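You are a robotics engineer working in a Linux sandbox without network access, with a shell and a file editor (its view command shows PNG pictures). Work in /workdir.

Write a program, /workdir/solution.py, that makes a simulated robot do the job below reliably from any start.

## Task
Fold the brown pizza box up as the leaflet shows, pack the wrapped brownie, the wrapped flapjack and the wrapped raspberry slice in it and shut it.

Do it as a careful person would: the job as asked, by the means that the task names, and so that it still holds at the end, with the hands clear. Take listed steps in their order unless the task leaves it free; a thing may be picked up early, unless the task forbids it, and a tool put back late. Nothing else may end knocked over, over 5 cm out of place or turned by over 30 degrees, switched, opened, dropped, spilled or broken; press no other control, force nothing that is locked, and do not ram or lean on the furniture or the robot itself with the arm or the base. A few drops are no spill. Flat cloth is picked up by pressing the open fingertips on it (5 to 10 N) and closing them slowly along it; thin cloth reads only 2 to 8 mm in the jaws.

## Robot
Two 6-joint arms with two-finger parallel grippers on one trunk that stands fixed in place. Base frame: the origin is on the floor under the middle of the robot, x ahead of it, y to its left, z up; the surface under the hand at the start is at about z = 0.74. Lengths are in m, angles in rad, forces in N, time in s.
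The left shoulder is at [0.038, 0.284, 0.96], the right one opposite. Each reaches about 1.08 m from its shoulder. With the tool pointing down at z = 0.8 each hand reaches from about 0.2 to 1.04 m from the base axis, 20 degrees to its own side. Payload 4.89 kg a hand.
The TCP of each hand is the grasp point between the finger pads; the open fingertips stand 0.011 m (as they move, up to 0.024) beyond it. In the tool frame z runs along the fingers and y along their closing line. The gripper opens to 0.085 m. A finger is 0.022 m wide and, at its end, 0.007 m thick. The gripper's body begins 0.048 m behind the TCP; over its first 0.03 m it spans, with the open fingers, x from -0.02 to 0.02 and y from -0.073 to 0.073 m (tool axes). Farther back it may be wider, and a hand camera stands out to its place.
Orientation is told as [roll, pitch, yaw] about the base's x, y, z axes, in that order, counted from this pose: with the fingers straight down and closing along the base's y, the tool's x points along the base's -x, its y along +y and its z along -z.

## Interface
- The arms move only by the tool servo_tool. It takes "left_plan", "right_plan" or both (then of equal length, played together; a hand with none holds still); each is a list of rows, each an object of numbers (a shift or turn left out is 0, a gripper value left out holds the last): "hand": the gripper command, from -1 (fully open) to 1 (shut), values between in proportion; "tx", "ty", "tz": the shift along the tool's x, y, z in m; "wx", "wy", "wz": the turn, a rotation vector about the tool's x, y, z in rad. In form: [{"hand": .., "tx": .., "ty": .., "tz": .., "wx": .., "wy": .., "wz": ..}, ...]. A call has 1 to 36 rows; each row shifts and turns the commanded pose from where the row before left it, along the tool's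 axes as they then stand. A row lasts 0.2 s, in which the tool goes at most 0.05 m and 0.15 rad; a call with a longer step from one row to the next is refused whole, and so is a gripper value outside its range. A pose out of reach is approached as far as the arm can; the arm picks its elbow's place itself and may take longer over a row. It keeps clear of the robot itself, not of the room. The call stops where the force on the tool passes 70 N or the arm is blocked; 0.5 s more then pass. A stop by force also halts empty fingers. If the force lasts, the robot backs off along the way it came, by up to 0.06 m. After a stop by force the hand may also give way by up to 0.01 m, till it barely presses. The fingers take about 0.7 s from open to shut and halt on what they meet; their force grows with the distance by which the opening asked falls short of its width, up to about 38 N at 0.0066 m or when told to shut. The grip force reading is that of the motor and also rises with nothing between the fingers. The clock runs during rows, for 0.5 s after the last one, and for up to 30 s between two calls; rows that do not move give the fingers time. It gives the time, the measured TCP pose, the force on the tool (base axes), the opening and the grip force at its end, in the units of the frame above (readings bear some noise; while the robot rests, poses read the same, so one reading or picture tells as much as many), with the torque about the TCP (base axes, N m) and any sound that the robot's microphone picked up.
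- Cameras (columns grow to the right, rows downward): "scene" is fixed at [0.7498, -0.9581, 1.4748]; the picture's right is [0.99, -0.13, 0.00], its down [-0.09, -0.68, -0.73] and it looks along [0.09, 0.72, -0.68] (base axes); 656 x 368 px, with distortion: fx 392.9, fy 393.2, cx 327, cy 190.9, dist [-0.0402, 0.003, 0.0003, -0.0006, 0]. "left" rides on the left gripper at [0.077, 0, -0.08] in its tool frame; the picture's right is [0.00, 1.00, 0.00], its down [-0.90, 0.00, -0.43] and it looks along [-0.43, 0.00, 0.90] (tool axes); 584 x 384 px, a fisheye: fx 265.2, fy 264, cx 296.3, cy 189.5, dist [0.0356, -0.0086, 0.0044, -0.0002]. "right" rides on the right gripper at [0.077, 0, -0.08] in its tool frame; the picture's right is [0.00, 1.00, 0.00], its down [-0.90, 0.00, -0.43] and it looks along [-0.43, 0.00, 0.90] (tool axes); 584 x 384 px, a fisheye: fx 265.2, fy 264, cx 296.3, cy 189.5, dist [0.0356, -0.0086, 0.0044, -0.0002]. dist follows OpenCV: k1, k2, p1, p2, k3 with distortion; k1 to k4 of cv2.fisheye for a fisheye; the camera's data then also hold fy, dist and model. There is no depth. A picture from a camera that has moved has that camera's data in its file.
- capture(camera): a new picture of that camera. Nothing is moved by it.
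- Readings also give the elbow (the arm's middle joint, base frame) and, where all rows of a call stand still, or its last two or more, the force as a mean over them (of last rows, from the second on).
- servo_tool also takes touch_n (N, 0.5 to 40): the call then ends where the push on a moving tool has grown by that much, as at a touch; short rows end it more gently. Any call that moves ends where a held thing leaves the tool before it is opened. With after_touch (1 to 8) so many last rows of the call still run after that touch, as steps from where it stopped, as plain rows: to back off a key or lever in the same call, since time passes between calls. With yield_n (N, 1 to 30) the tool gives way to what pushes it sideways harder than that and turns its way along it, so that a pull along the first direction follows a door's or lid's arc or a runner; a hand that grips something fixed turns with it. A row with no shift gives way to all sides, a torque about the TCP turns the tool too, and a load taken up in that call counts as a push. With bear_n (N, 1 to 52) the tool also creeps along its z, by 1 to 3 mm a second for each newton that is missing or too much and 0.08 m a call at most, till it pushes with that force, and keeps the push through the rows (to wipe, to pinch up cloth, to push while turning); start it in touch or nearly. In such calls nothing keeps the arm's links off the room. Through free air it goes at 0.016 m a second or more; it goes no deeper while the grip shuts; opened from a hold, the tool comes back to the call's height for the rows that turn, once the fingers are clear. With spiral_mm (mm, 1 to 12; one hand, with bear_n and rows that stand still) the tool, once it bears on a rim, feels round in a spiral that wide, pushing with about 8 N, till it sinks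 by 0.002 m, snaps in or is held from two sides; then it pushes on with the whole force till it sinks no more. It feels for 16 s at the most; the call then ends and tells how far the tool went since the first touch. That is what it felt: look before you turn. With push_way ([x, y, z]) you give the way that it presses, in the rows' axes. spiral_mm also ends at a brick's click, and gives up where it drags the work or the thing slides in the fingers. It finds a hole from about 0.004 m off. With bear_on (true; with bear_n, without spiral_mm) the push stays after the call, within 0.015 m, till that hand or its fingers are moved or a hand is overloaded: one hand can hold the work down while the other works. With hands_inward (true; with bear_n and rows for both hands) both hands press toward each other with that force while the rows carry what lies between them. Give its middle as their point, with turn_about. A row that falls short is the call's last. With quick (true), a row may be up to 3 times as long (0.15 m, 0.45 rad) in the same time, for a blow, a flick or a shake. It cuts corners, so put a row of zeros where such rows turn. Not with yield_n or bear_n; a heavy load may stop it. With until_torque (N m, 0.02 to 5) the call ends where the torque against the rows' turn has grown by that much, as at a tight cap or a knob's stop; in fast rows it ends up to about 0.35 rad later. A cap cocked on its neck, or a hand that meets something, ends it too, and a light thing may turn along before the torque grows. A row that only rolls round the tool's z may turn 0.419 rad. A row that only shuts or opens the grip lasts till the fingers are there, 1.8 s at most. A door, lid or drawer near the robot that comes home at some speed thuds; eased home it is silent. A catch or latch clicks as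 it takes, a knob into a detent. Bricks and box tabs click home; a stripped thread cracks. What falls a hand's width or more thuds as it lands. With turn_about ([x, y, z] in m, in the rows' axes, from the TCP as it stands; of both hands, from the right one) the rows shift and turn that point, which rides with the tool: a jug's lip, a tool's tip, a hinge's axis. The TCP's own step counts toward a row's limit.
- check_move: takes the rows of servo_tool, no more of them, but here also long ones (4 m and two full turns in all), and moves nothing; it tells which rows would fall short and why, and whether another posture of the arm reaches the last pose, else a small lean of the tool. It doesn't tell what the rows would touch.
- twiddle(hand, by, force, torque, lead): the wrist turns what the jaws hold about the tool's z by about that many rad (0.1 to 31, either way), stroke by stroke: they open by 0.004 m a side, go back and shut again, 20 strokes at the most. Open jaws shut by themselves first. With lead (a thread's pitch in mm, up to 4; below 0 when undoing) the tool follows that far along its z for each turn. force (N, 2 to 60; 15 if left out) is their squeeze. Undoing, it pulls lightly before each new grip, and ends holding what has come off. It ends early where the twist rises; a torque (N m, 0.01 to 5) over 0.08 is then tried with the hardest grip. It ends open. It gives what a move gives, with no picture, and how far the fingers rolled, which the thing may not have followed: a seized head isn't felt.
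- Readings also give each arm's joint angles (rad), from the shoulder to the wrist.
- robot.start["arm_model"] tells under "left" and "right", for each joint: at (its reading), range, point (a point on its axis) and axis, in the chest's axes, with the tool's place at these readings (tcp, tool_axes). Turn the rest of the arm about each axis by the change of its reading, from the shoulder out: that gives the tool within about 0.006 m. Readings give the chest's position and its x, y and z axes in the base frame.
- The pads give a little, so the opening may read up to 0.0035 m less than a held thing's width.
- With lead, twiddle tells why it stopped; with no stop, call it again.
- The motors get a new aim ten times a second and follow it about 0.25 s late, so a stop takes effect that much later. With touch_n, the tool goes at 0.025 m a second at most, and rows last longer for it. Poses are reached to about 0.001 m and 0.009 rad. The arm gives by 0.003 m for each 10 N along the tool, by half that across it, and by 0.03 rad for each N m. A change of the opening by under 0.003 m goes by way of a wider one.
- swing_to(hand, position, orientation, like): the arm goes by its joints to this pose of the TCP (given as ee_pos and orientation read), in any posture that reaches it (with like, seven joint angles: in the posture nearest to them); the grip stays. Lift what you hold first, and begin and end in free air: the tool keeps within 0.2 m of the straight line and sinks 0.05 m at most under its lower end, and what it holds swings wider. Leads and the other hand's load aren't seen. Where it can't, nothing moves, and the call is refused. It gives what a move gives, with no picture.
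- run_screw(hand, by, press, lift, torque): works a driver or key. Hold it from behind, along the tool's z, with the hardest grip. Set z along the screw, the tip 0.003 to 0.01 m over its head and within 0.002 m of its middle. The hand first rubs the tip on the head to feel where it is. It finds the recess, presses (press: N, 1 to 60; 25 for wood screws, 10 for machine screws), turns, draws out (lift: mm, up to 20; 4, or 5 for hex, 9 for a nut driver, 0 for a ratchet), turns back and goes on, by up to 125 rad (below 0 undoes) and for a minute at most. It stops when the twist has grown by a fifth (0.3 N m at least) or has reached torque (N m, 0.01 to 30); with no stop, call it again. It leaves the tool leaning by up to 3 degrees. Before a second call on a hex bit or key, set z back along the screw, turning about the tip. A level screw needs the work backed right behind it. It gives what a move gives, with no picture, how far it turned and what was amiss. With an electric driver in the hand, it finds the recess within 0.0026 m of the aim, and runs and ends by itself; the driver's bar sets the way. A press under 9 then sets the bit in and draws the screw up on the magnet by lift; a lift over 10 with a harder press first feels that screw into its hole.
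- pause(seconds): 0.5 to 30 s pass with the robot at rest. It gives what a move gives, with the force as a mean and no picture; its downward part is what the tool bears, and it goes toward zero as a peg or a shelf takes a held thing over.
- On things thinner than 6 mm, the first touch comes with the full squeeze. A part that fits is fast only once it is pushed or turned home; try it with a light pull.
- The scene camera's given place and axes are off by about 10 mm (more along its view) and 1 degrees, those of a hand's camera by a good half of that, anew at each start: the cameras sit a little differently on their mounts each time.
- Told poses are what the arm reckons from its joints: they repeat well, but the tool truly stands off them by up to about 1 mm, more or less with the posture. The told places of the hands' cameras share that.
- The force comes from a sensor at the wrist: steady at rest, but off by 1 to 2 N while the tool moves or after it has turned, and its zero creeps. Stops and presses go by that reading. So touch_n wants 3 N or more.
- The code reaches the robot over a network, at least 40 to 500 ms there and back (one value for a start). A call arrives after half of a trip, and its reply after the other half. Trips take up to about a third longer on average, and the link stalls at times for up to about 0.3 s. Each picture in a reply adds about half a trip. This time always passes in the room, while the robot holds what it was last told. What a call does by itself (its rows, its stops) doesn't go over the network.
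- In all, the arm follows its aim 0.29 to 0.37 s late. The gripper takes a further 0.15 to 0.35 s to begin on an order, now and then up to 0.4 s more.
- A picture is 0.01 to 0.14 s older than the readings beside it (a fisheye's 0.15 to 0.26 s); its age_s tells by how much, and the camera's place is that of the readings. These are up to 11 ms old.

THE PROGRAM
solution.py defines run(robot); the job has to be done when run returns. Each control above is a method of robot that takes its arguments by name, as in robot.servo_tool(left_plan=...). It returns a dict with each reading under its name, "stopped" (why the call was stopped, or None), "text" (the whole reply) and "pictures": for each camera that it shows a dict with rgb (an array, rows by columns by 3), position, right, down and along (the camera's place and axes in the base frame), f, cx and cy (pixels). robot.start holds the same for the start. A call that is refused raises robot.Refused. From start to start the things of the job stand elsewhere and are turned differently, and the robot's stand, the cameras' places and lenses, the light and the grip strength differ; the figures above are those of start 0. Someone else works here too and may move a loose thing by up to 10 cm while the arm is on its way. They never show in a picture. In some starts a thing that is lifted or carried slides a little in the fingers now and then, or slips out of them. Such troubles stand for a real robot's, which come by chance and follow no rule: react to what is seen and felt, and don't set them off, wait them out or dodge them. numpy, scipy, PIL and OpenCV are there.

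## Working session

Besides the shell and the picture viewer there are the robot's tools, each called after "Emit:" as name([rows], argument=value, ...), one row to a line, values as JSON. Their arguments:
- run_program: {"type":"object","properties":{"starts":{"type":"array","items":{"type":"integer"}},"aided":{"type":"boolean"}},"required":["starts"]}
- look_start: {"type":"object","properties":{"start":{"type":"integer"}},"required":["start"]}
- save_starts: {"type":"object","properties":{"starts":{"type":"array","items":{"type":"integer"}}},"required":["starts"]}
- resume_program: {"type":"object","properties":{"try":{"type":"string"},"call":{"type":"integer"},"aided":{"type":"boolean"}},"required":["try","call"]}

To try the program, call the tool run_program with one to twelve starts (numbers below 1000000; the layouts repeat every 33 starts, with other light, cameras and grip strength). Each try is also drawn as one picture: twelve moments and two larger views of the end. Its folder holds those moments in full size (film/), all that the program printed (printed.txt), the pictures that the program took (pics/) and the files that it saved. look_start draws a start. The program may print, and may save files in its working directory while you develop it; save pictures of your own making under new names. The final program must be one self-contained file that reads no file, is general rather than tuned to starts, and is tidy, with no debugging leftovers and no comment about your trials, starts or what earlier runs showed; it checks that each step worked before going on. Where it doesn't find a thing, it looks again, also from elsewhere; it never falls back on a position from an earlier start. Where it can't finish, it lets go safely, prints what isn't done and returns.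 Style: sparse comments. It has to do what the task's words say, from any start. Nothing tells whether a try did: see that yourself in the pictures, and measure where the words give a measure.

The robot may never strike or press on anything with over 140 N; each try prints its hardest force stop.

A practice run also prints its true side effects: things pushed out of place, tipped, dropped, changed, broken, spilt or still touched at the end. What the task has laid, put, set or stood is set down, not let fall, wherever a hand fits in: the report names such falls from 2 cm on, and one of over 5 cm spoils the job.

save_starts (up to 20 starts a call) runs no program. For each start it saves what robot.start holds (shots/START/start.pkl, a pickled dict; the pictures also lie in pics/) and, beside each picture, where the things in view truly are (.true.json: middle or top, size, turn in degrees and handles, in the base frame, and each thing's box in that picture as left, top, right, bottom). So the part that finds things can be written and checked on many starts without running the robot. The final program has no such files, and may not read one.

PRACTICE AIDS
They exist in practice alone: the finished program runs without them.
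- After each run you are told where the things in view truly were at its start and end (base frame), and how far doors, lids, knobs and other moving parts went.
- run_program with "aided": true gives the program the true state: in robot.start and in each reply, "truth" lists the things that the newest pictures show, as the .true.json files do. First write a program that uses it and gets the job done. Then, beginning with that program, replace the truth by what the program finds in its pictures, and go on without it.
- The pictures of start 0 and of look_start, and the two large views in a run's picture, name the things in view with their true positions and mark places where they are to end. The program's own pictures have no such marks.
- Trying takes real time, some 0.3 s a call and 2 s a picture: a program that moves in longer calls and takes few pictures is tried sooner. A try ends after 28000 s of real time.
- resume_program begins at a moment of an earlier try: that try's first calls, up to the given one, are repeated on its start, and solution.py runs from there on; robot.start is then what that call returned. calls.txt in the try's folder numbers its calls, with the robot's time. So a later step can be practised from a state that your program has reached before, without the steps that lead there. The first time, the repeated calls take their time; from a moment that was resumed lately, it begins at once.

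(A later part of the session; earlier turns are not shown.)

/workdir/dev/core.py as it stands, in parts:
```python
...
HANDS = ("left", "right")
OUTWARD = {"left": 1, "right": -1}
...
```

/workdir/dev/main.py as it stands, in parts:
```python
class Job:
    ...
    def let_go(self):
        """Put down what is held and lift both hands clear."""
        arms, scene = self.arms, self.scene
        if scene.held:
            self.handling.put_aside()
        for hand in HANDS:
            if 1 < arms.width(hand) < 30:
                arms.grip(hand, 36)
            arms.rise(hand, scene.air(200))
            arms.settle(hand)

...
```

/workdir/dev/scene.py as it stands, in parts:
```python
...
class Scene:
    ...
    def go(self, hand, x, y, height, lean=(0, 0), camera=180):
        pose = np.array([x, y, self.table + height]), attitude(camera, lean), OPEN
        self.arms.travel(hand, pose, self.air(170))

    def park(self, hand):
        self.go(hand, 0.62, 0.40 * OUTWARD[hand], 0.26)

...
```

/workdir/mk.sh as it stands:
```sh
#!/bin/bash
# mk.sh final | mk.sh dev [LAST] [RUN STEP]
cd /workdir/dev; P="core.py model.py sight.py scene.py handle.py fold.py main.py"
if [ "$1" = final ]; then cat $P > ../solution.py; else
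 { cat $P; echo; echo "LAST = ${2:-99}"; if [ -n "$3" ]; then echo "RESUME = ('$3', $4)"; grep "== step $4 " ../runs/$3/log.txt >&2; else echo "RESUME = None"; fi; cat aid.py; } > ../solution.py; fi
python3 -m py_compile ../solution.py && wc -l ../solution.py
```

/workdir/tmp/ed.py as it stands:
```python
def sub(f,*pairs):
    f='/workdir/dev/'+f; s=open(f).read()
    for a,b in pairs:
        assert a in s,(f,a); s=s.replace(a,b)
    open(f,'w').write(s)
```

```bash
cd /workdir && cat dev/fold.py dev/model.py
```

```text
class Folding:
    """The leaflet's folds. Card springs back by some two fifths, so each fold is bent well past its angle."""

    def __init__(self, scene):
        self.scene, self.arms = scene, scene.arms

    def pose(self, *args):
        return self.scene.box.pose(*args)

    def hold(self, hand, x, y, lean=20, z=CARD, newtons=45):
        """Press the card down with both fingertips, leaning away from the other hand."""
        side, low = OUTWARD[hand], z + 11 * unit(lean)[1]
        pose = lambda up: self.pose((x, y, low + up), 180 - 90 * side, (0, side * lean), OPEN)
        self.arms.travel(hand, pose(max(65 - z, 20)), self.scene.air())
        self.scene.check(*HANDS)
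        self.arms.follow(hand, [pose(max(65 - z, 20))])
        if self.arms.lower(hand, pose(0)) > 6:
            raise Trouble("something is in the way on the box")
        self.arms.bear(hand, newtons)

    def pry(self, hand, hinge, out, length, camera):
        """Raise a flat panel by the friction of one pad on its edge. Gives the hinge's place as felt."""
        arms, hinge, out = self.arms, np.array(hinge, float), np.array(out, float)

        def pad(along, z):
            return self.pose((*(hinge + along * out), z), camera, 4.5 * out, OPEN, out)

        def pushed():
            return (arms.force(hand) - zero) @ self.scene.box.axes[:, :2] @ out

        arms.travel(hand, pad(length + 7, 70), self.scene.air(95))
        self.scene.check(*HANDS)
        if arms.lower(hand, pad(length + 7, 3)) > 3:
            raise Trouble("something is in the way beside the box")
        zero, at = arms.force(hand), length - 5.0
        arms.follow(hand, [pad(length + 5, -1.8), pad(at, -1.8)], step=0.006)
        for _ in range(5):
            if pushed() > 13.5:
                break
            at -= np.clip((16 - pushed()) / 2.0, 1.0, 5.0)
            arms.follow(hand, [pad(at, -1.8)])
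        felt = (arms.pose(hand)[0] - pad(length, 0)[0]) @ self.scene.box.axes[:, :2] @ out / MM
        felt = felt if pushed() > 8 and abs(felt) < 8 else -1.0
        arms.follow(hand, [pad(felt + u, v) for u, v in ((at - felt) * unit(a) * [1, 0.92] for a in np.linspace(5, 52, 10))])
        return hinge + (felt + 0.5) * out

    def bend(self, hinge, out, length, camera, top, seconds, lean=4):
        """Pry a panel up with the right hand, push it over to that angle, keep it there and let it come back."""
        out = np.array(out, float)
        hinge = self.pry("right", hinge, out, length, camera)

        def pad(angle):
            along, normal = unit(angle), unit(angle - 90)
            u, v = 1.5 * normal + (length * along - [1.5, 10] if angle <= 86 else (length - 10) * along - [1, 0])
            return self.pose((*(hinge + u * out), max(v + 1.5, 1.5)), camera, np.interp(angle, [90, 130], [4, lean]) * out, OPEN, out)

        self.arms.follow("right", [pad(a) for a in np.linspace(58, top, int((top - 58) / 6) + 1)])
        self.arms.wait(seconds)
        self.arms.follow("right", [pad(a) for a in np.linspace(top, 0.5 * top, 9)])
        self.arms.rise("right", self.scene.air())

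    def confirm(self, hand, y, hinge, rest, least, doubt=6):
        """Look whether a panel now stands."""
        scene = self.scene
        scene.expect(hinge, rest, 90)
        scene.watch(hand, y)
        angle = scene.measure(scene.check(hand, slack=20), hinge, -21 if "ear" in hinge else 0, 120)
        scene.doubts[hinge] = doubt
        if angle < least:
            raise Trouble(f"the {hinge if isinstance(hinge, str) else hinge[0]} stands at only {angle:.0f} degrees")

    def side(self, sx):
        self.scene.watch("right")
        self.hold("left", 40 if sx < 0 else -10, 50)
        self.bend((sx * SIDE_X, -25), (sx, 0), WALL, 270, 150, 12)
        for sy in (-1, 1):
            self.scene.expect(("ear", sx, sy), -6, 10)
        self.confirm("right", -130, ("side", sx), 84, 70)

    def ear(self, sx, sy):
        scene, arms = self.scene, self.arms
        hand, other = HANDS[::sy]

        def stylus(angle, off=0.0, z=10.0):
            along, normal = unit(90 + angle), unit(angle)
            x, y = [SIDE_X, EAR_Y] + 38 * along + (1.5 + off + [11, 7] @ np.abs(normal)) * normal
            return self.pose((sx * x, sy * y, z), 180, normal * [-8 if sx < 0 else 2, 24 * sy])

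        if other not in arms.bearing:
            scene.watch(hand)
            self.hold(other, 0, -48 * sy)
        arms.travel(hand, stylus(0, 20, 65), scene.air(95))
        if arms.lower(hand, stylus(0, 20), 6) > 3:
            raise Trouble("something is in the way beside the ear")
        arms.follow(hand, [stylus(a) for a in np.linspace(0, 158, 20)])
        arms.wait(6)
        arms.follow(hand, [stylus(a) for a in np.linspace(158, 72, 9)])
        arms.rise(hand, scene.air(95))
        self.confirm(hand, None, ("ear", sx, sy), 90, 55, 8)

    def nudge_side(self, sx):
        pose = lambda x: self.pose((sx * (x + 11), 60, 38), 180, (0, 22))
        self.arms.travel("left", pose(SIDE_X + 24), self.scene.air(95))
        self.arms.follow("left", [pose(SIDE_X - 1.5)] * 3 + [pose(SIDE_X + 14)], step=0.008)
        self.arms.rise("left", self.scene.air(95))

    def front(self):
        """Curl the front wall and the inner wall up together."""
        scene, arms = self.scene, self.arms
        if "right" not in arms.bearing:
            scene.watch("left")
            self.hold("right", 0, -48)
        for sx in (1, -1):
            self.nudge_side(sx)
        self.pry("left", (0, 151), (0, 1), FRONT_EDGE - 151, 180)
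        way = [(172, 34), (160, 29), (153, 27)] + [[END_Y, 1.5] + 57 * unit(a) + 27 * unit(a + 90) for a in np.linspace(0, 78, 20)]
        pad = lambda y, z: self.pose((0, y - 1.5, z), 180, (0, 4), OPEN, (0, 1))
        arms.follow("left", [pad(*point) for point in way], step=0.005)
        arms.wait(2)
        arms.follow("left", [pad(110, 85), pad(150, 105)])
        scene.expect("top", 4, 5)
        scene.expect("inner", 52, 20)
        self.confirm("left", 200, "front", 40, 20, 15)

    def roll(self):
        """Roll the inner wall over into the tray, squeeze the two walls together and press the tabs home."""
        scene, arms = self.scene, self.arms
        if "right" not in arms.bearing:
            scene.watch("left", 200)
            self.hold("right", 0, -48)
        pad = lambda y, z, lean=22, gap=48: self.pose((-46, y, z), 180, (-6, lean), gap, (0, -1))
        arms.travel("left", pad(192, 110), scene.air())
        arms.follow("left", [pad(192, 56)])
        arms.follow("left", [pad(*point) for point in [(153, 60), (126, 66), (102, 70), (80, 72), (58, 69)]], step=0.008)
        arms.clicks = 0
        for y, z, lean in [(55, 57, 22), (58, 47, 22), (63, 38, 20), (69, 30, 16), (76, 24, 10), (82, 20, 4), (88, 16, 0)]:
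            arms.follow("left", [pad(y, z, lean, (99.5 - y) / unit(lean)[0])] * 2, step=0.005)
        for _ in range(3):
            arms.gap["left"] = None
            if arms.follow("left", [self.pose((-46, 93.2, 14), 180, (-6, 0), 8.5)] * 4):
                break
        thumb = lambda z: self.pose((64, 88, z), 270, (0, -20))
        arms.rise("right", scene.air(95))
        arms.travel("right", thumb(72), scene.air(110))
        zero = arms.force("right")[2]
        for z in (60, 54, 50, 47, 44, 41, 38, 35, 32):
            arms.follow("right", [thumb(z)], step=0.004)
            if arms.force("right")[2] - zero > (33 if arms.clicks >= 2 else 45):
                break
        arms.follow("right", [thumb(60), thumb(90)])
        arms.grip("left", 40)
        arms.rise("left", scene.air())
        arms.settle("left")
        if arms.clicks < 2:
            scene.expect("inner", 70, 30)
            scene.expect("top", 20, 30)
            scene.expect("front", 60, 30)
            raise Trouble("the tabs did not click into their slots")
        for hinge, angle in (("front", 90), ("top", 87), ("inner", 93), (("side", -1), 89), (("side", 1), 89),
                             (("ear", -1, 1), 90), (("ear", 1, 1), 90)):
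            scene.expect(hinge, angle, 1.5)
        scene.watch("right")
        scene.watch("left")
        scene.check(*HANDS, slack=30)

    def wing(self, sx):
        self.scene.watch("right", -380)
        self.hold("left", 22 if sx < 0 else -10, -200, 22)
        self.bend((sx * WING_X, -280), (sx, 0), WING, 270, 160, 10)
        self.confirm("right", -350, ("wing", sx), 92, 80)

    def flap(self):
        """Bent only so far that it springs against the front wall and keeps the lid shut."""
        self.scene.watch("right", -380)
        self.hold("left", 0, -188, 25)
        self.bend((0, -LID_FRONT), (0, -1), FLAP, 180, 108, 5, 18)
        self.confirm("right", -350, "flap", 55, 42, 8)

    def steady(self):
        if "left" not in self.arms.bearing:
            self.scene.watch("right", -330)
            self.hold("left", 0, 93, 35, WALL + 1, 22)

    def lift(self):
        """Pinch the near wing and swing the lid upright."""
        scene, arms = self.scene, self.arms
        self.steady()

        def pinch(angle, back=0.0, gap=None):
            (y, z), (c, s) = [END_Y - 262, 13.5] + back * unit(125), unit(angle)
            return *self.pose((-WING_X, y * c + z * s - END_Y, 1.5 - y * s + z * c), 270, (0, angle - 35), 3)[:2], gap

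        arms.travel("right", pinch(0, 55, 30), scene.air())
        if arms.lower("right", pinch(0), 6) > 4:
            raise Trouble("the fingers did not get round the wing")
        arms.grip("right", 0)
        if not 1 < arms.width("right") < 8:
            raise Trouble("the wing is not between the fingers")
        scene.expect("back", 27, 30)
        arms.follow("right", [pinch(angle) for angle in np.linspace(0, 88, 23)])
        arms.wait(8)
        arms.grip("right", 30)
        arms.follow("right", [pinch(88, 50)])

    @staticmethod
    def on_lid(back, lid, along, off):
        """The y and z of a point so far along the lid and off its outer face, with the two hinges at these angles."""
        (y, z), (c, s) = WALL * unit(back), unit(back + lid)
        return np.array([-END_Y - y - along * c - off * s, 1.5 + z + along * s - off * c])

    def crease(self):
        """Stroke the lid over from behind, so that its own hinge takes the bend."""
        scene, arms = self.scene, self.arms
        self.steady()

        def tips(back, lid, along, lean):
            off = 1.5 + 11 * abs(unit(back + lid + lean)[1])
            return self.pose((0, *self.on_lid(back, lid, along, off)), 270, (0, -lean))

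        arms.travel("right", self.pose((0, -360, 65), 270, (0, -40)), scene.air(220))
        arms.follow("right", [self.pose((0, -295, 65), 270, (0, -40))])
        arms.follow("right", [tips(*point) for point in [
            (35, 0, 165, 40), (50, 2, 165, 38), (65, 5, 160, 35), (80, 10, 140, 35), (90, 18, 100, 35),
            (92, 30, 70, 35), (92, 45, 70, 32), (91, 62, 75, 28)]], step=0.015)
        arms.wait(5)
        arms.follow("right", [tips(*point) for point in [(91, 45, 72, 32), (85, 30, 70, 35), (60, 15, 70, 35)]], step=0.015)
        scene.expect("back", 48, 15)
        scene.expect("lid", 35, 20)

    def shut(self):
        """The right hand spans the lid and the back wall and lowers the lid; the left tucks the flap in."""
        scene, arms = self.scene, self.arms
        self.steady()

        def finger(back, lid, along):
            return self.pose((0, *self.on_lid(back, lid, along, 3) - 3.5 * unit(35)), 180, (0, -35), OPEN, (0, 1))

        def clamp(*rises, **options):
            for rise in rises:
                y = 85 * unit(rise + 11)[0] - 2
                z = 1.5 + WALL + 1.5 / unit(rise)[0] + y * np.tan(np.radians(rise))
                arms.follow("right", [self.pose((0, y - END_Y, z), 180, (0, -rise - 11), OPEN, (0, 1))], **options)

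        def tuck(y, z):
            return self.pose((0, y + 10.8, z - 2.3), 90, (0, 12), OPEN)

        arms.travel("right", finger(45, 15, 75), scene.air(100))
        for point in [(65, 22, 70), (80, 27, 70), (92, 33, 68), (92, 45, 70), (91, 57, 73)]:
            arms.follow("right", [finger(*point)], step=0.012)
        clamp(25, step=0.008)
        arms.shift("left", scene.box.axes @ [0, 0.008, 0.02])
        arms.shift("left", scene.box.axes @ [0, 0.04, 0.02])
        arms.settle("left")
        arms.travel("left", tuck(130, 78), scene.table)
        clamp(20, step=0.008)
        for point in [(108, 78), (100, 70), (91, 64), (82.5, 61)]:
            arms.follow("left", [tuck(*point)], step=0.005)
        clamp(16, 12, 9, step=0.003, turn=0.03)
        arms.follow("left", [tuck(100, 62), tuck(130, 90)])
        clamp(4, 1, -1, step=0.003, turn=0.03)
        arms.wait(10)
        arms.shift("right", scene.box.axes @ [0, -0.005, 0.004])
        arms.rise("right", scene.air(200))
        for hinge in ("back", "lid", "flap", ("wing", -1), ("wing", 1), ("ear", -1, -1), ("ear", 1, -1)):
            scene.expect(hinge, 90, 2)
        arms.travel("left", self.pose((0, 180, 120), 90, (0, 45), OPEN), scene.air())
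        arms.wait(3)
        views = scene.check("left", slack=30)
        if scene.measure(views, "lid", 30, 96) < 86:
            raise Trouble("the lid did not stay shut")


# The blank in mm, from the middle of its floor: y runs to the front wall, z up from the table.
CARD = 3.0
SIDE_X, END_Y, EAR_Y, WALL, INNER_Y, FRONT_EDGE = 91.5, 96.5, 93.2, 51.1, 154.2, 203.6
LID_BACK, LID_FRONT, WING_X, WING, FLAP = 147.6, 330.6, 87.0, 43.7, 44.7
BAR = np.array([112.0, 40.0, 22.0])
SLOTS = {"brownie": 45.0, "flapjack": -7.0, "raspberry slice": -59.0}
# The least and the most brightness, warmth and redness, as logs relative to the table.
WRAPPERS = {"brownie": ((-3.0, 0.08, 0.02), (-0.3, 1.8, 0.32)),
            "flapjack": ((-1.4, 0.6, -1.1), (0.6, 1.9, -0.26)),
            "raspberry slice": ((-1.2, 0.1, 0.27), (0.6, 1.0, 1.0)),
            "label": ((-0.6, -0.2, -0.1), (0.9, 0.24, 0.1))}


def strip(y0, half0, y1, half1):
    return [(-half0, y0), (half0, y0), (half1, y1), (-half1, y1)]


def layout():
    """Each panel's parent, the way it extends from its hinge, and its outline, which begins on the hinge."""
    panels = {
        "floor": (None, (0, 1), strip(-END_Y, SIDE_X, END_Y, SIDE_X)),
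        "front": ("floor", (0, 1), strip(END_Y, SIDE_X, END_Y + WALL, SIDE_X)),
        "top": ("front", (0, 1), strip(END_Y + WALL, 89.4, INNER_Y, 89.4)),
        "inner": ("top", (0, 1), strip(INNER_Y, 89.4, FRONT_EDGE, 86.3)),
        "back": ("floor", (0, -1), strip(-END_Y, SIDE_X, -LID_BACK, SIDE_X)),
        "lid": ("back", (0, -1), strip(-LID_BACK, 88.5, -LID_FRONT, 88.5)),
        "flap": ("lid", (0, -1), strip(-LID_FRONT, 83.2, -LID_FRONT - FLAP, 71))}
    side = [(SIDE_X, -EAR_Y), (143.1, -EAR_Y), (143.1, EAR_Y), (SIDE_X, EAR_Y)]
    ear = [(93.9, EAR_Y), (141.2, EAR_Y), (141.2, 133), (131, 153.2), (93.9, 153.2)]
    tab = [(33, FRONT_EDGE), (67, FRONT_EDGE), (66, FRONT_EDGE + 3), (34, FRONT_EDGE + 3)]
    wing = [(WING_X, -152.5), (109, -164.5), (WING_X + WING, -200), (WING_X + WING, -309.5), (WING_X, -326)]
    for sx in (-1, 1):
        panels["side", sx] = "floor", (sx, 0), np.multiply(side, (sx, 1))
        panels["tab", sx] = "inner", (0, 1), np.multiply(tab, (sx, 1))
        panels["wing", sx] = "lid", (sx, 0), np.multiply(wing, (sx, 1))
        for sy in (-1, 1):
            panels["ear", sx, sy] = ("side", sx), (0, sy), np.multiply(ear, (sx, sy))
    return {name: (parent, np.array(out, float), np.array(outline, float))
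            for name, (parent, out, outline) in panels.items()}


PANELS = layout()


def grid(low, high, step, z=0.0):
    x, y = np.meshgrid(np.arange(low[0], high[0], step), np.arange(low[1], high[1], step))
    return np.stack([x, y, np.full(x.shape, z, float)], -1)


def patch(low, high, step=6.0):
    """Points all over a rectangle, its rim included."""
    x, y = (np.linspace(a, b, int((b - a) / step) + 2) for a, b in zip(low, high))
    return np.array([(a, b, 0.0) for a in x for b in y])


def folded(name, flat, angles, face=0.0):
    """Where points of a panel lie with the hinges at these angles; face -1 is the outer one, 1 the inner."""
    points = np.column_stack([flat, np.full(len(flat), face * CARD / 2)])
    while name != "floor":
        parent, out, outline = PANELS[name]
        hinge = np.array([*outline[0], 0.0])
        points = hinge + (points - hinge) @ spin(np.radians(angles.get(name, 0.0)) * np.cross([*out, 0.0], UP)).T
        name = parent
    return points + UP * CARD / 2


def card_points(angles):
    """Points all over the box."""
    parts = []
    for name, (_, _, outline) in PANELS.items():
        flat = patch(outline.min(0), outline.max(0))[:, :2]
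        inside = [cv2.pointPolygonTest(np.float32(outline), tuple(point), True) > -1 for point in flat]
        parts.append(folded(name, flat[inside], angles))
    return np.vstack(parts)


def cast(eye, points):
    """Where the lines of sight through the points meet the table."""
    return eye[:2] + (points[:, :2] - eye[:2]) * (eye[2] / np.maximum(eye[2] - points[:, 2:], eye[2] / 4))


def shadow(eye, name, angles):
    return np.vstack([cast(eye, folded(name, PANELS[name][2], angles, face)) for face in (-1, 1)])


def cover(eye, angles, corner, step, shape):
    """A map of the table that the box hides from the eye."""
    hidden = np.zeros(shape, np.uint8)
    for name in PANELS:
        corners = np.int32((shadow(eye, name, angles) - corner) / step * 16)
        cv2.fillConvexPoly(hidden, cv2.convexHull(corners), 1, shift=4)
    return hidden


def silhouette(eye, angles, doubts):
    """The box's outline from the eye: points, their tangents, casts on the table, normals there and doubts."""
    parts = []
    for name, (_, _, outline) in PANELS.items():
        flat, way = [], []
        for a, b in zip(outline, np.roll(outline, -1, 0)):
            length = np.linalg.norm(b - a)
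            for s in np.arange(4, length - 3, 7):
                flat.append(a + (b - a) * s / length)
                way.append((b - a) / length)
        flat = np.array(flat)
        middle = folded(name, flat, angles)
        tangent, half = folded(name, flat + way, angles) - middle, folded(name, flat, angles, 1) - middle
        shade = cast(eye, middle)
        normal = (cast(eye, middle + tangent) - shade) @ [[0, 1], [-1, 0]]
        normal /= np.linalg.norm(normal, axis=1, keepdims=True) + 1e-9
        normal *= np.sign(np.sum(normal * (shade - shadow(eye, name, angles).mean(0)), 1, keepdims=True))
        points = middle + half * np.sign(np.sum(normal * (cast(eye, middle + half) - shade), 1, keepdims=True))
        doubt = np.where(middle[:, 2] < 0.7 * eye[2], 0.0, np.inf)
        for hinge, by in doubts.items():
            moved = folded(name, flat, {**angles, hinge: angles.get(hinge, 0.0) + by})
            doubt = np.hypot(doubt, np.sum(normal * (cast(eye, moved) - shade), 1))
        parts.append((points, tangent, cast(eye, points), normal, doubt))
    points, tangent, shade, normal, doubt = map(np.concatenate, zip(*parts))
    hidden, free = cover(eye, angles, -700, 1.0, (1400, 1400)), doubt < 8
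    for off in (2.5, 7):
        column, row = np.clip(np.int32(shade + off * normal + 700.5), 0, 1399).T
        free &= hidden[row, column] == 0
    return points[free], tangent[free], shade[free], normal[free], doubt[free]
```

```bash
cd /workdir && cat dev/sight.py dev/aid.py; nproc; ls runs | tail
```

```text
class Camera:
    """What is learnt of a hand's camera: how far it sits off its told place (mm, degrees) and the table's colour."""

    def __init__(self):
        self.mount, self.white = np.zeros(6), None


def tones_of(rgb):
    red, green, blue = np.moveaxis(rgb + 1e-3, -1, 0)
    return np.log(np.stack([(red + green + blue) / 3, red / green, green / blue], -1))


def warmth_of(tones):
    return tones[..., 1] + tones[..., 2]


def cardness(tones):
    """1 for card, -1 for the table, 0 for what is too dark to tell."""
    return np.clip((warmth_of(tones) - 0.24) / 0.15, -1, 1) * (tones[..., 0] > -0.9)


def likeness(tones, name):
    (low, high), traits = WRAPPERS[name], cv2.blur(tones, (3, 3)) @ [[1, 0, 0], [0, 1, 1], [0, 1, -1]]
    return np.clip(0.5 + np.min(np.minimum(traits - low, high - traits) / [0.2, 0.08, 0.04], -1), 0, 1)


class View:
    """A hand camera's picture. Its tones (brightness, red to green, green to blue) are logs relative to the table."""

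    def __init__(self, picture, camera, table):
        self.picture, self.camera = picture, camera
        self.rgb = picture["rgb"].astype(np.float32) + 2
        spots = grid((0.68, -0.6), (0.92, 0.35), 0.005, table)
        if camera.white is None:
            tones = self.plan(spots).reshape(-1, 3)
            tones = tones[tones[:, 0] > np.percentile(tones[:, 0], 90) - 0.5]
            light, red, green = np.median(tones[warmth_of(tones) < np.percentile(warmth_of(tones), 10) + 0.1], 0)
            colour = np.exp([red, 0, -green])
            camera.white = colour / colour.mean() * np.exp(light)
        self.rgb /= camera.white
        tones = self.plan(spots)
        grey = tones[(np.abs(warmth_of(tones)) < 0.1) & (tones[..., 0] > -0.7), 0]
        if len(grey) > 100:
            self.rgb /= np.exp(np.median(grey))

    def eye(self, mount=None):
        mount = self.camera.mount if mount is None else mount
        axes = np.array([self.picture[key] for key in ("right", "down", "along")])
        return self.picture["position"] + MM * mount[:3] @ axes, spin(np.radians(mount[3:])) @ axes

    def pixels(self, points, mount=None):
        eye, axes = self.eye(mount)
        lens, rays = self.picture, (points - eye) @ axes.T
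        radius = np.linalg.norm(rays[..., :2], axis=-1, keepdims=True) + 1e-12
        angle = np.minimum(np.arctan2(radius, rays[..., 2:]), 1.5)
        bent = angle * np.polyval([*lens["dist"][3::-1], 1.0], angle ** 2)
        return rays[..., :2] / radius * bent * [lens["f"], lens["fy"]] + [lens["cx"], lens["cy"]]

    def read(self, pixels):
        return cv2.remap(self.rgb, pixels.astype(np.float32), None, cv2.INTER_LINEAR)

    def plan(self, points):
        """The tones at a grid of points."""
        return tones_of(self.read(self.pixels(points)))


def response(evidence, points, weights, heading, step):
    """The weighted sum of a map over a pattern of points (mm), for each place of the pattern."""
    cells = np.round(points[:, :2] @ spin(UP * np.radians(heading))[:2, :2].T * MM / step).astype(int)
    size = np.abs(cells).max(initial=1)
    kernel = np.zeros((2 * size + 1, 2 * size + 1), np.float32)
    np.add.at(kernel, (cells[:, 1] + size, cells[:, 0] + size), weights)
    return cv2.filter2D(evidence.astype(np.float32), -1, kernel, borderType=cv2.BORDER_CONSTANT)


def table_edges(view, table):
    """The x of the table's near edge and the y of its left end."""
    def strongest(cells):
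        smooth = cv2.blur(view.plan(cells), (5, 1))
        jump = np.abs(np.roll(smooth, 3, 1) - np.roll(smooth, -3, 1)) @ [0.3, 1, 1]
        clear = (np.abs(np.roll(smooth, -4, 1)) @ [0.1, 1, 1] < 0.12) & (np.roll(smooth, 4, 1)[..., 0] > -2)
        return cells[0, 8 + np.argmax(np.median(jump * clear, 0)[8:-8])]

    near = strongest(grid((0.48, 0.0), (0.76, 0.34), 0.002, table))[0]
    return near, strongest(grid((near + 0.01, 0.28), (near + 0.3, 0.64), 0.002, table).transpose(1, 0, 2)[:, ::-1])[1]


def search_box(views, near, angles, doubts, reach, turn):
    """The pose within that reach (m) and turn of a guess at which card lies inside the outline and table outside."""
    step = 0.005
    cells = grid(near.origin - reach - 0.42, near.origin + reach + 0.42, step, near.origin[2])
    inside = np.abs(cells - near.origin).max(-1) < reach
    layers = []
    for view in views:
        _, _, shade, normal, _ = silhouette(near.local(view.eye()[0]), angles, doubts)
        layers.append((cardness(view.plan(cells)), np.vstack([shade - 9 * normal, shade + 9 * normal]),
                       np.repeat([1.0, -1.0], len(shade))))
    best = -np.inf, near
    for heading in near.heading + np.arange(-turn, turn + 1, 3):
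        score = np.where(inside, sum(response(*layer, heading, step) for layer in layers), -np.inf)
        if score.max() > best[0]:
            x, y, z = cells.reshape(-1, 3)[score.argmax()]
            best = score.max(), Frame(x, y, wrap(heading), z)
    return best[1]


def trace(view, box, angles, doubts, reach):
    """Looks for the card's edge within reach (mm) of the expected outline; also counts the points in sight."""
    points, tangent, shade, normal, doubt = silhouette(box.local(view.eye()[0]), angles, doubts)
    at = view.pixels(box.world(points))
    across = (view.pixels(box.world(points + tangent)) - at) @ [[0, 1], [-1, 0]]
    across /= np.linalg.norm(across, axis=1, keepdims=True) + 1e-9
    scale = np.sum(across * (view.pixels(box.world(np.pad(shade + normal, ((0, 0), (0, 1))))) - at), 1)
    across, scale = across * np.sign(scale)[:, None], np.abs(scale)
    offsets = np.arange(-32, 33)
    rgb = view.read(at[:, None] + offsets[:, None] * across[:, None])
    step = cv2.filter2D(rgb[..., 0] - rgb[..., 2], -1, np.float32([[1, 2, 2, 0, -2, -2, -1]]) / 5)
    tones = tones_of(cv2.blur(rgb, (3, 1)))
    inner, outer = np.roll(tones, 4, 1), np.roll(tones, -4, 1)
    lit = (inner[..., 0] > -1.3) & (outer[..., 0] > -0.9) & (scale > 0.15)[:, None]
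    edge = (np.abs(warmth_of(inner) - 0.52) < 0.27) & (warmth_of(inner - outer) > 0.2)
    near = np.abs(offsets) <= np.clip((reach + 2 * doubt) * scale, 2, 26)[:, None]
    peak = (step >= np.roll(step, 1, 1)) & (step > np.roll(step, -1, 1))
    strength = step * (near & lit & peak & edge)
    rows, best = np.arange(len(at)), strength.argmax(1)
    before, top, after = (step[rows, np.clip(best + i, 0, 64)] for i in (-1, 0, 1))
    shift = offsets[best] + 0.6 + 0.5 * (before - after) / np.minimum(before - 2 * top + after, -1e-6)
    found = strength.max(1) > 0.04
    parts = points, at + shift[:, None] * across, across, np.hypot(0.6, (0.3 + doubt) * scale)
    return [part[found] for part in parts], int(np.sum(lit[:, 32] | found))


def fit_box(views, box, angles, doubts, reaches=(10, 4, 2.5), cameras=()):
    """Refines the box's pose and the mounts of these cameras. Also gives the outline's matched share and the spread."""
    def moved(values):
        return Frame(*(box.origin[:2] + MM * values[:2]), box.heading + values[2], box.origin[2])

    def misses(values):
        frame, mounts = moved(values), dict(zip(cameras, values[3:].reshape(-1, 6)))
        errors = [np.sum((view.pixels(frame.world(points), mounts.get(view.camera)) - target) * across, 1) / spread
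                  for view, ((points, target, across, spread), _) in zip(views, traces)]
        return np.concatenate(errors + [values / slack])

    slack = np.array([50, 50, 20] + [5, 5, 12, 0.6, 0.6, 0.6] * len(cameras))
    for reach in reaches:
        traces = [trace(view, box, angles, doubts, reach) for view in views]
        start = np.concatenate([np.zeros(3)] + [camera.mount for camera in cameras])
        fit = least_squares(misses, start, loss="cauchy", f_scale=max(1.0, reach / 3))
        box = moved(fit.x)
        for camera, mount in zip(cameras, fit.x[3:].reshape(-1, 6)):
            camera.mount = mount
    good = np.sum(np.abs(fit.fun[:-len(slack)]) < 2)
    spread = np.sqrt(np.diag(np.linalg.inv(fit.jac.T @ fit.jac + 1e-6 * np.eye(len(slack)))))[:3] * [1, 1, 2]
    return box, good / max(sum(seen for _, seen in traces), 30), spread.max()


def hinge_angle(views, box, angles, hinge, candidates):
    """The angle at which the box best covers the card that is seen; of those that look alike, the expected one."""
    cells = grid((-320, -480), (320, 340), 2.0)
    scores = -0.5 * np.abs(np.subtract(candidates, angles.get(hinge, 0.0)))
    for view in views:
        card, eye = cardness(view.plan(box.world(cells))), box.local(view.eye()[0])
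        scores += [np.sum(card * cover(eye, {**angles, hinge: angle}, cells[0, 0, :2], 2.0, card.shape))
                   for angle in candidates]
    return float(candidates[int(np.argmax(scores))])


def search_bar(view, name, low, high, table):
    """The place with that bar's colour at both ends of a white label and none round it; also how well it matches."""
    step = 0.003
    cells = grid(np.subtract(low, 0.08), np.add(high, 0.08), step, table + BAR[2] * MM)
    tones = view.plan(cells)
    colour, label = likeness(tones, name), likeness(tones, "label")
    end, middle, ring = patch((27, -15), (51, 15)), patch((-15, -15), (15, 15)), patch((-68, -32), (68, 32))
    ring = ring[np.any(np.abs(ring[:, :2]) >= (68, 32), 1)]
    best = -np.inf, None
    for heading in range(0, 180, 9):
        one, other, between, around = (response(evidence, points, 1 / len(points), heading, step) for evidence, points
                                       in ((colour, end), (colour, -end), (label, middle), (colour, ring)))
        score = np.minimum(np.minimum(one, other), 1.5 * between) - around
        if score.max() > best[0]:
            best = score.max(), Frame(*cells.reshape(-1, 3)[score.argmax(), :2], heading, table)
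    return best


def fit_bar(view, name, bar):
    """Refines a bar's pose by the middles of its two coloured ends, which lie a little under its top."""
    cells = grid((-72, -38), (73, 39), 1.0, BAR[2] - 4)
    for _ in range(2):
        colour = cv2.GaussianBlur(likeness(view.plan(bar.world(cells)), name), (0, 0), 1.5) > 0.35
        ends = [cells[colour & (side * cells[..., 0] > 12)] for side in (-1, 1)]
        if min(map(len, ends)) < 300:
            break
        one, other = (bar.world(end.mean(0)) for end in ends)
        bar = Frame(*(one + other)[:2] / 2, direction(other - one), bar.origin[2])
    return bar

import pickle, time, inspect, traceback, os
np.set_printoptions(precision=1, suppress=True, linewidth=200)
LOG = open('log.txt', 'w')
def log(*a):
    print(*a, file=LOG, flush=True)
SH = {'right side':'RS','left side':'LS','right back ear':'RBE','left back ear':'LBE','right front ear':'RFE','left front ear':'LFE','back wall':'BW','front wall':'FW','wall top':'WT','inner wall':'IW','lid':'LID','lid flap':'FLAP','right lid wing':'RW','left lid wing':'LW'}
KEY = {('side',-1):'right side',('side',1):'left side',('ear',-1,-1):'right back ear',('ear',1,-1):'left back ear',('ear',-1,1):'right front ear',('ear',1,1):'left front ear','back':'back wall','front':'front wall','lid':'lid','flap':'lid flap',('wing',-1):'right lid wing',('wing',1):'left lid wing','inner':'inner wall','top':'wall top'}
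SKIP = {'call','send','follow','<genexpr>','<listcomp>','attempt','work','run','<lambda>','wrapped','<module>','take'}
class Spy:
    def __init__(s, robot):
        s.r = robot; s.start = robot.start; s.Refused = robot.Refused; s.T = {}; s.n = 0; s.said = {}; s.scene = None; s.t = 0
        s.take(robot.start)
    def take(s, r):
        o = []
        for t in r.get('truth', []):
            s.T[t['name']] = t
            if t['name'] == 'brown pizza box': k, v = 'box', '(%d,%d,%d)%d/t%d' % (*[round(c * 1000) for c in t['centre']], wrap(t['yaw'] + 180), t['tilt'])
            elif 'now' in t: k, v = SH[t['name'][16:]], '%d' % round(t['now'])
            elif t['name'].startswith('wrapped'): k, v = t['name'][8:12], '(%d,%d,%d)%d/t%d' % (*[round(c * 1000) for c in t['centre']], t['yaw'], t['tilt'])
            else: continue
            if s.said.get(k, '0') != v: o.append(k + '=' + v)
            s.said[k] = v
        return ' '.join(o)
    def __getattr__(s, name):
        def call(**k):
            r = getattr(s.r, name)(**k); s.n += 1; s.t = r.get('t', s.t)
            f, st = inspect.currentframe(), []
            while f:
                if f.f_code.co_filename == call.__code__.co_filename and f.f_code.co_name not in SKIP: st.append(f.f_code.co_name)
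                f = f.f_back
            o = ['#%d %.0fs' % (s.n, s.t), '.'.join(st[::-1][-3:])]
            if name == 'capture':
                p = r['pictures'][k['camera']]; nm = 'p%03d_%s' % (s.n, k['camera'][0]); sc = s.scene
                cv2.imwrite(nm + '.png', p['rgb'][..., ::-1]); pickle.dump(({a: p[a] for a in p if a != 'rgb'}, dict(s.T), dump(sc)), open(nm + '.pkl', 'wb')); o.append(nm)
            for h in HANDS:
                if h + '_plan' in k:
                    p = np.array(r[h + '_ee_pos']); R = Rotation.from_euler('xyz', r[h + '_orientation']).as_matrix() @ DOWN
                    w = r[h + '_grip_width'] / MM; p = p + R[:, 2] * finger_reach(w) * MM; F = np.array(r[h + '_ft_force'])
                    if s.scene.box is not None: p = s.scene.box.local(p); F = F @ s.scene.box.axes
                    else: p = p / MM
                    o.append('%s(%.1f,%.1f,%.1f) F(%.0f,%.0f,%.0f) w%.0f' % (h[0].upper(), *p, *F, w))
            tr = s.take(r); o.append(tr)
            extra = [l for l in r['text'].split('\n') if not l.startswith(('t:', 'left_', 'right_', 'chest', 'left joints', 'right joints')) and l.strip()]
            if name != 'capture': o += [l.replace('stopped in row','stop').replace('the commanded pose is now the measured','')[:75] for l in extra]
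            if name != 'pause' or tr: log(*[a for a in o if a])
            return r
        return call
def fr(f): return None if f is None else (*f.origin[:2], f.heading, f.origin[2])
def dump(sc):
    return dict(table=sc.table, near=sc.near, end=sc.end, box=fr(sc.box), angles=dict(sc.angles), doubts=dict(sc.doubts), bars={k: fr(v) for k, v in sc.bars.items()}, packed=list(sc.packed), held=sc.held,
                cams={h: (c.mount.copy(), c.white) for h, c in sc.cameras.items()}, bearing=set(sc.arms.bearing), gap=dict(sc.arms.gap), aim=dict(sc.arms.aim))
def load(sc, d):
    for k in ('table', 'near', 'end', 'angles', 'doubts', 'packed', 'held'): setattr(sc, k, d[k])
    sc.box = Frame(*d['box']) if d['box'] else None; sc.bars = {k: Frame(*v) for k, v in d['bars'].items()}
    for h, (m, w) in d['cams'].items(): sc.cameras[h].mount, sc.cameras[h].white = m, w
    sc.arms.bearing, sc.arms.gap, sc.arms.aim = d['bearing'], d['gap'], d['aim']
def hook(owner, name, after):
    old = owner[name] if isinstance(owner, dict) else getattr(owner, name)
    def wrapped(*a, **k):
        r = old(*a, **k); after(r, *a); return r
    owner.__setitem__(name, wrapped) if isinstance(owner, dict) else setattr(owner, name, wrapped)
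def run(robot):
    spy = Spy(robot); resumed = robot.start.get('t', 1) > 0
    if resumed: spy.start = robot.pause(seconds=0.5)
    job = Job(spy); sc = spy.scene = job.scene; first = base = 0
    if resumed:
        first, base, d = pickle.load(open('/workdir/runs/%s/step%02d.pkl' % RESUME, 'rb')); load(sc, d); spy.n = base + 1
    def err(b):
        T = spy.T.get('brown pizza box')
        return '' if not T else 'err %s %.1f' % ((b.origin[:2] - T['centre'][:2]) / MM, wrap(b.heading - T['yaw'] - 180))
    hook(globals(), 'fit_box', lambda r, v, *a: log('   fit n%d (%.1f,%.1f)%.1f q%.2f s%.2f' % (len(v), *r[0].origin[:2] * 1000, r[0].heading, r[1], r[2]), err(r[0])))
    hook(globals(), 'hinge_angle', lambda r, v, b, an, h, c: log('   angle', h, r, 'true', spy.T.get('brown pizza box ' + KEY[h], {}).get('now')))
    def bar(r, v, n, b):
        T = spy.T.get('wrapped ' + n)
        log('   bar', n[:4], r.origin[:2] * 1000, '%.0f' % r.heading, *(('err', (r.origin[:2] - T['centre'][:2]) / MM, '%.1f' % wrap(r.heading - T['yaw'], 180)) if T else ()))
    hook(globals(), 'fit_bar', bar)
    def say(*a, **k):
        if 'file' not in k: log('!!', *a)
        __import__('builtins').print(*a, **k)
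    globals()['print'] = say
    old = job.attempt
    def attempt(*step):
        i = job.steps.index(step); log('== step', i, step[0], step[3:], 'call', spy.n, 'real %.0f' % (time.time() - t0))
        pickle.dump((i, spy.n, dump(sc)), open('step%02d.pkl' % i, 'wb'))
        if i >= LAST: return False
        r = old(*step)
        if i == 0: log('   table', sc.table, sc.near, sc.end, [c.mount for c in sc.cameras.values()])
        return r
    job.attempt = attempt; t0 = time.time()
    try: job.work(first)
    except Exception: log(traceback.format_exc()); raise
    log('END', spy.said)
2
033_start22
034_start22
035_start22
036_start14
036_start21
036_start3
036_start8
037_start22
037_start3
038_start22
```

```bash
cd /workdir && cat tmp/ed.py && python3 - <<'E'
import sys; sys.path.insert(0,'tmp')
from ed import sub
sub('main.py',("""            for hand in HANDS:
                self.scene.park(hand)
""","""            for hand in HANDS:
                self.scene.go(hand, 0.5, 0.36 * OUTWARD[hand], 0.28)
"""))
E
./mk.sh dev
```

```text
def sub(f,*pairs):
    f='/workdir/dev/'+f; s=open(f).read()
    for a,b in pairs:
        assert a in s,(f,a); s=s.replace(a,b)
    open(f,'w').write(s)
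1354 ../solution.py
```

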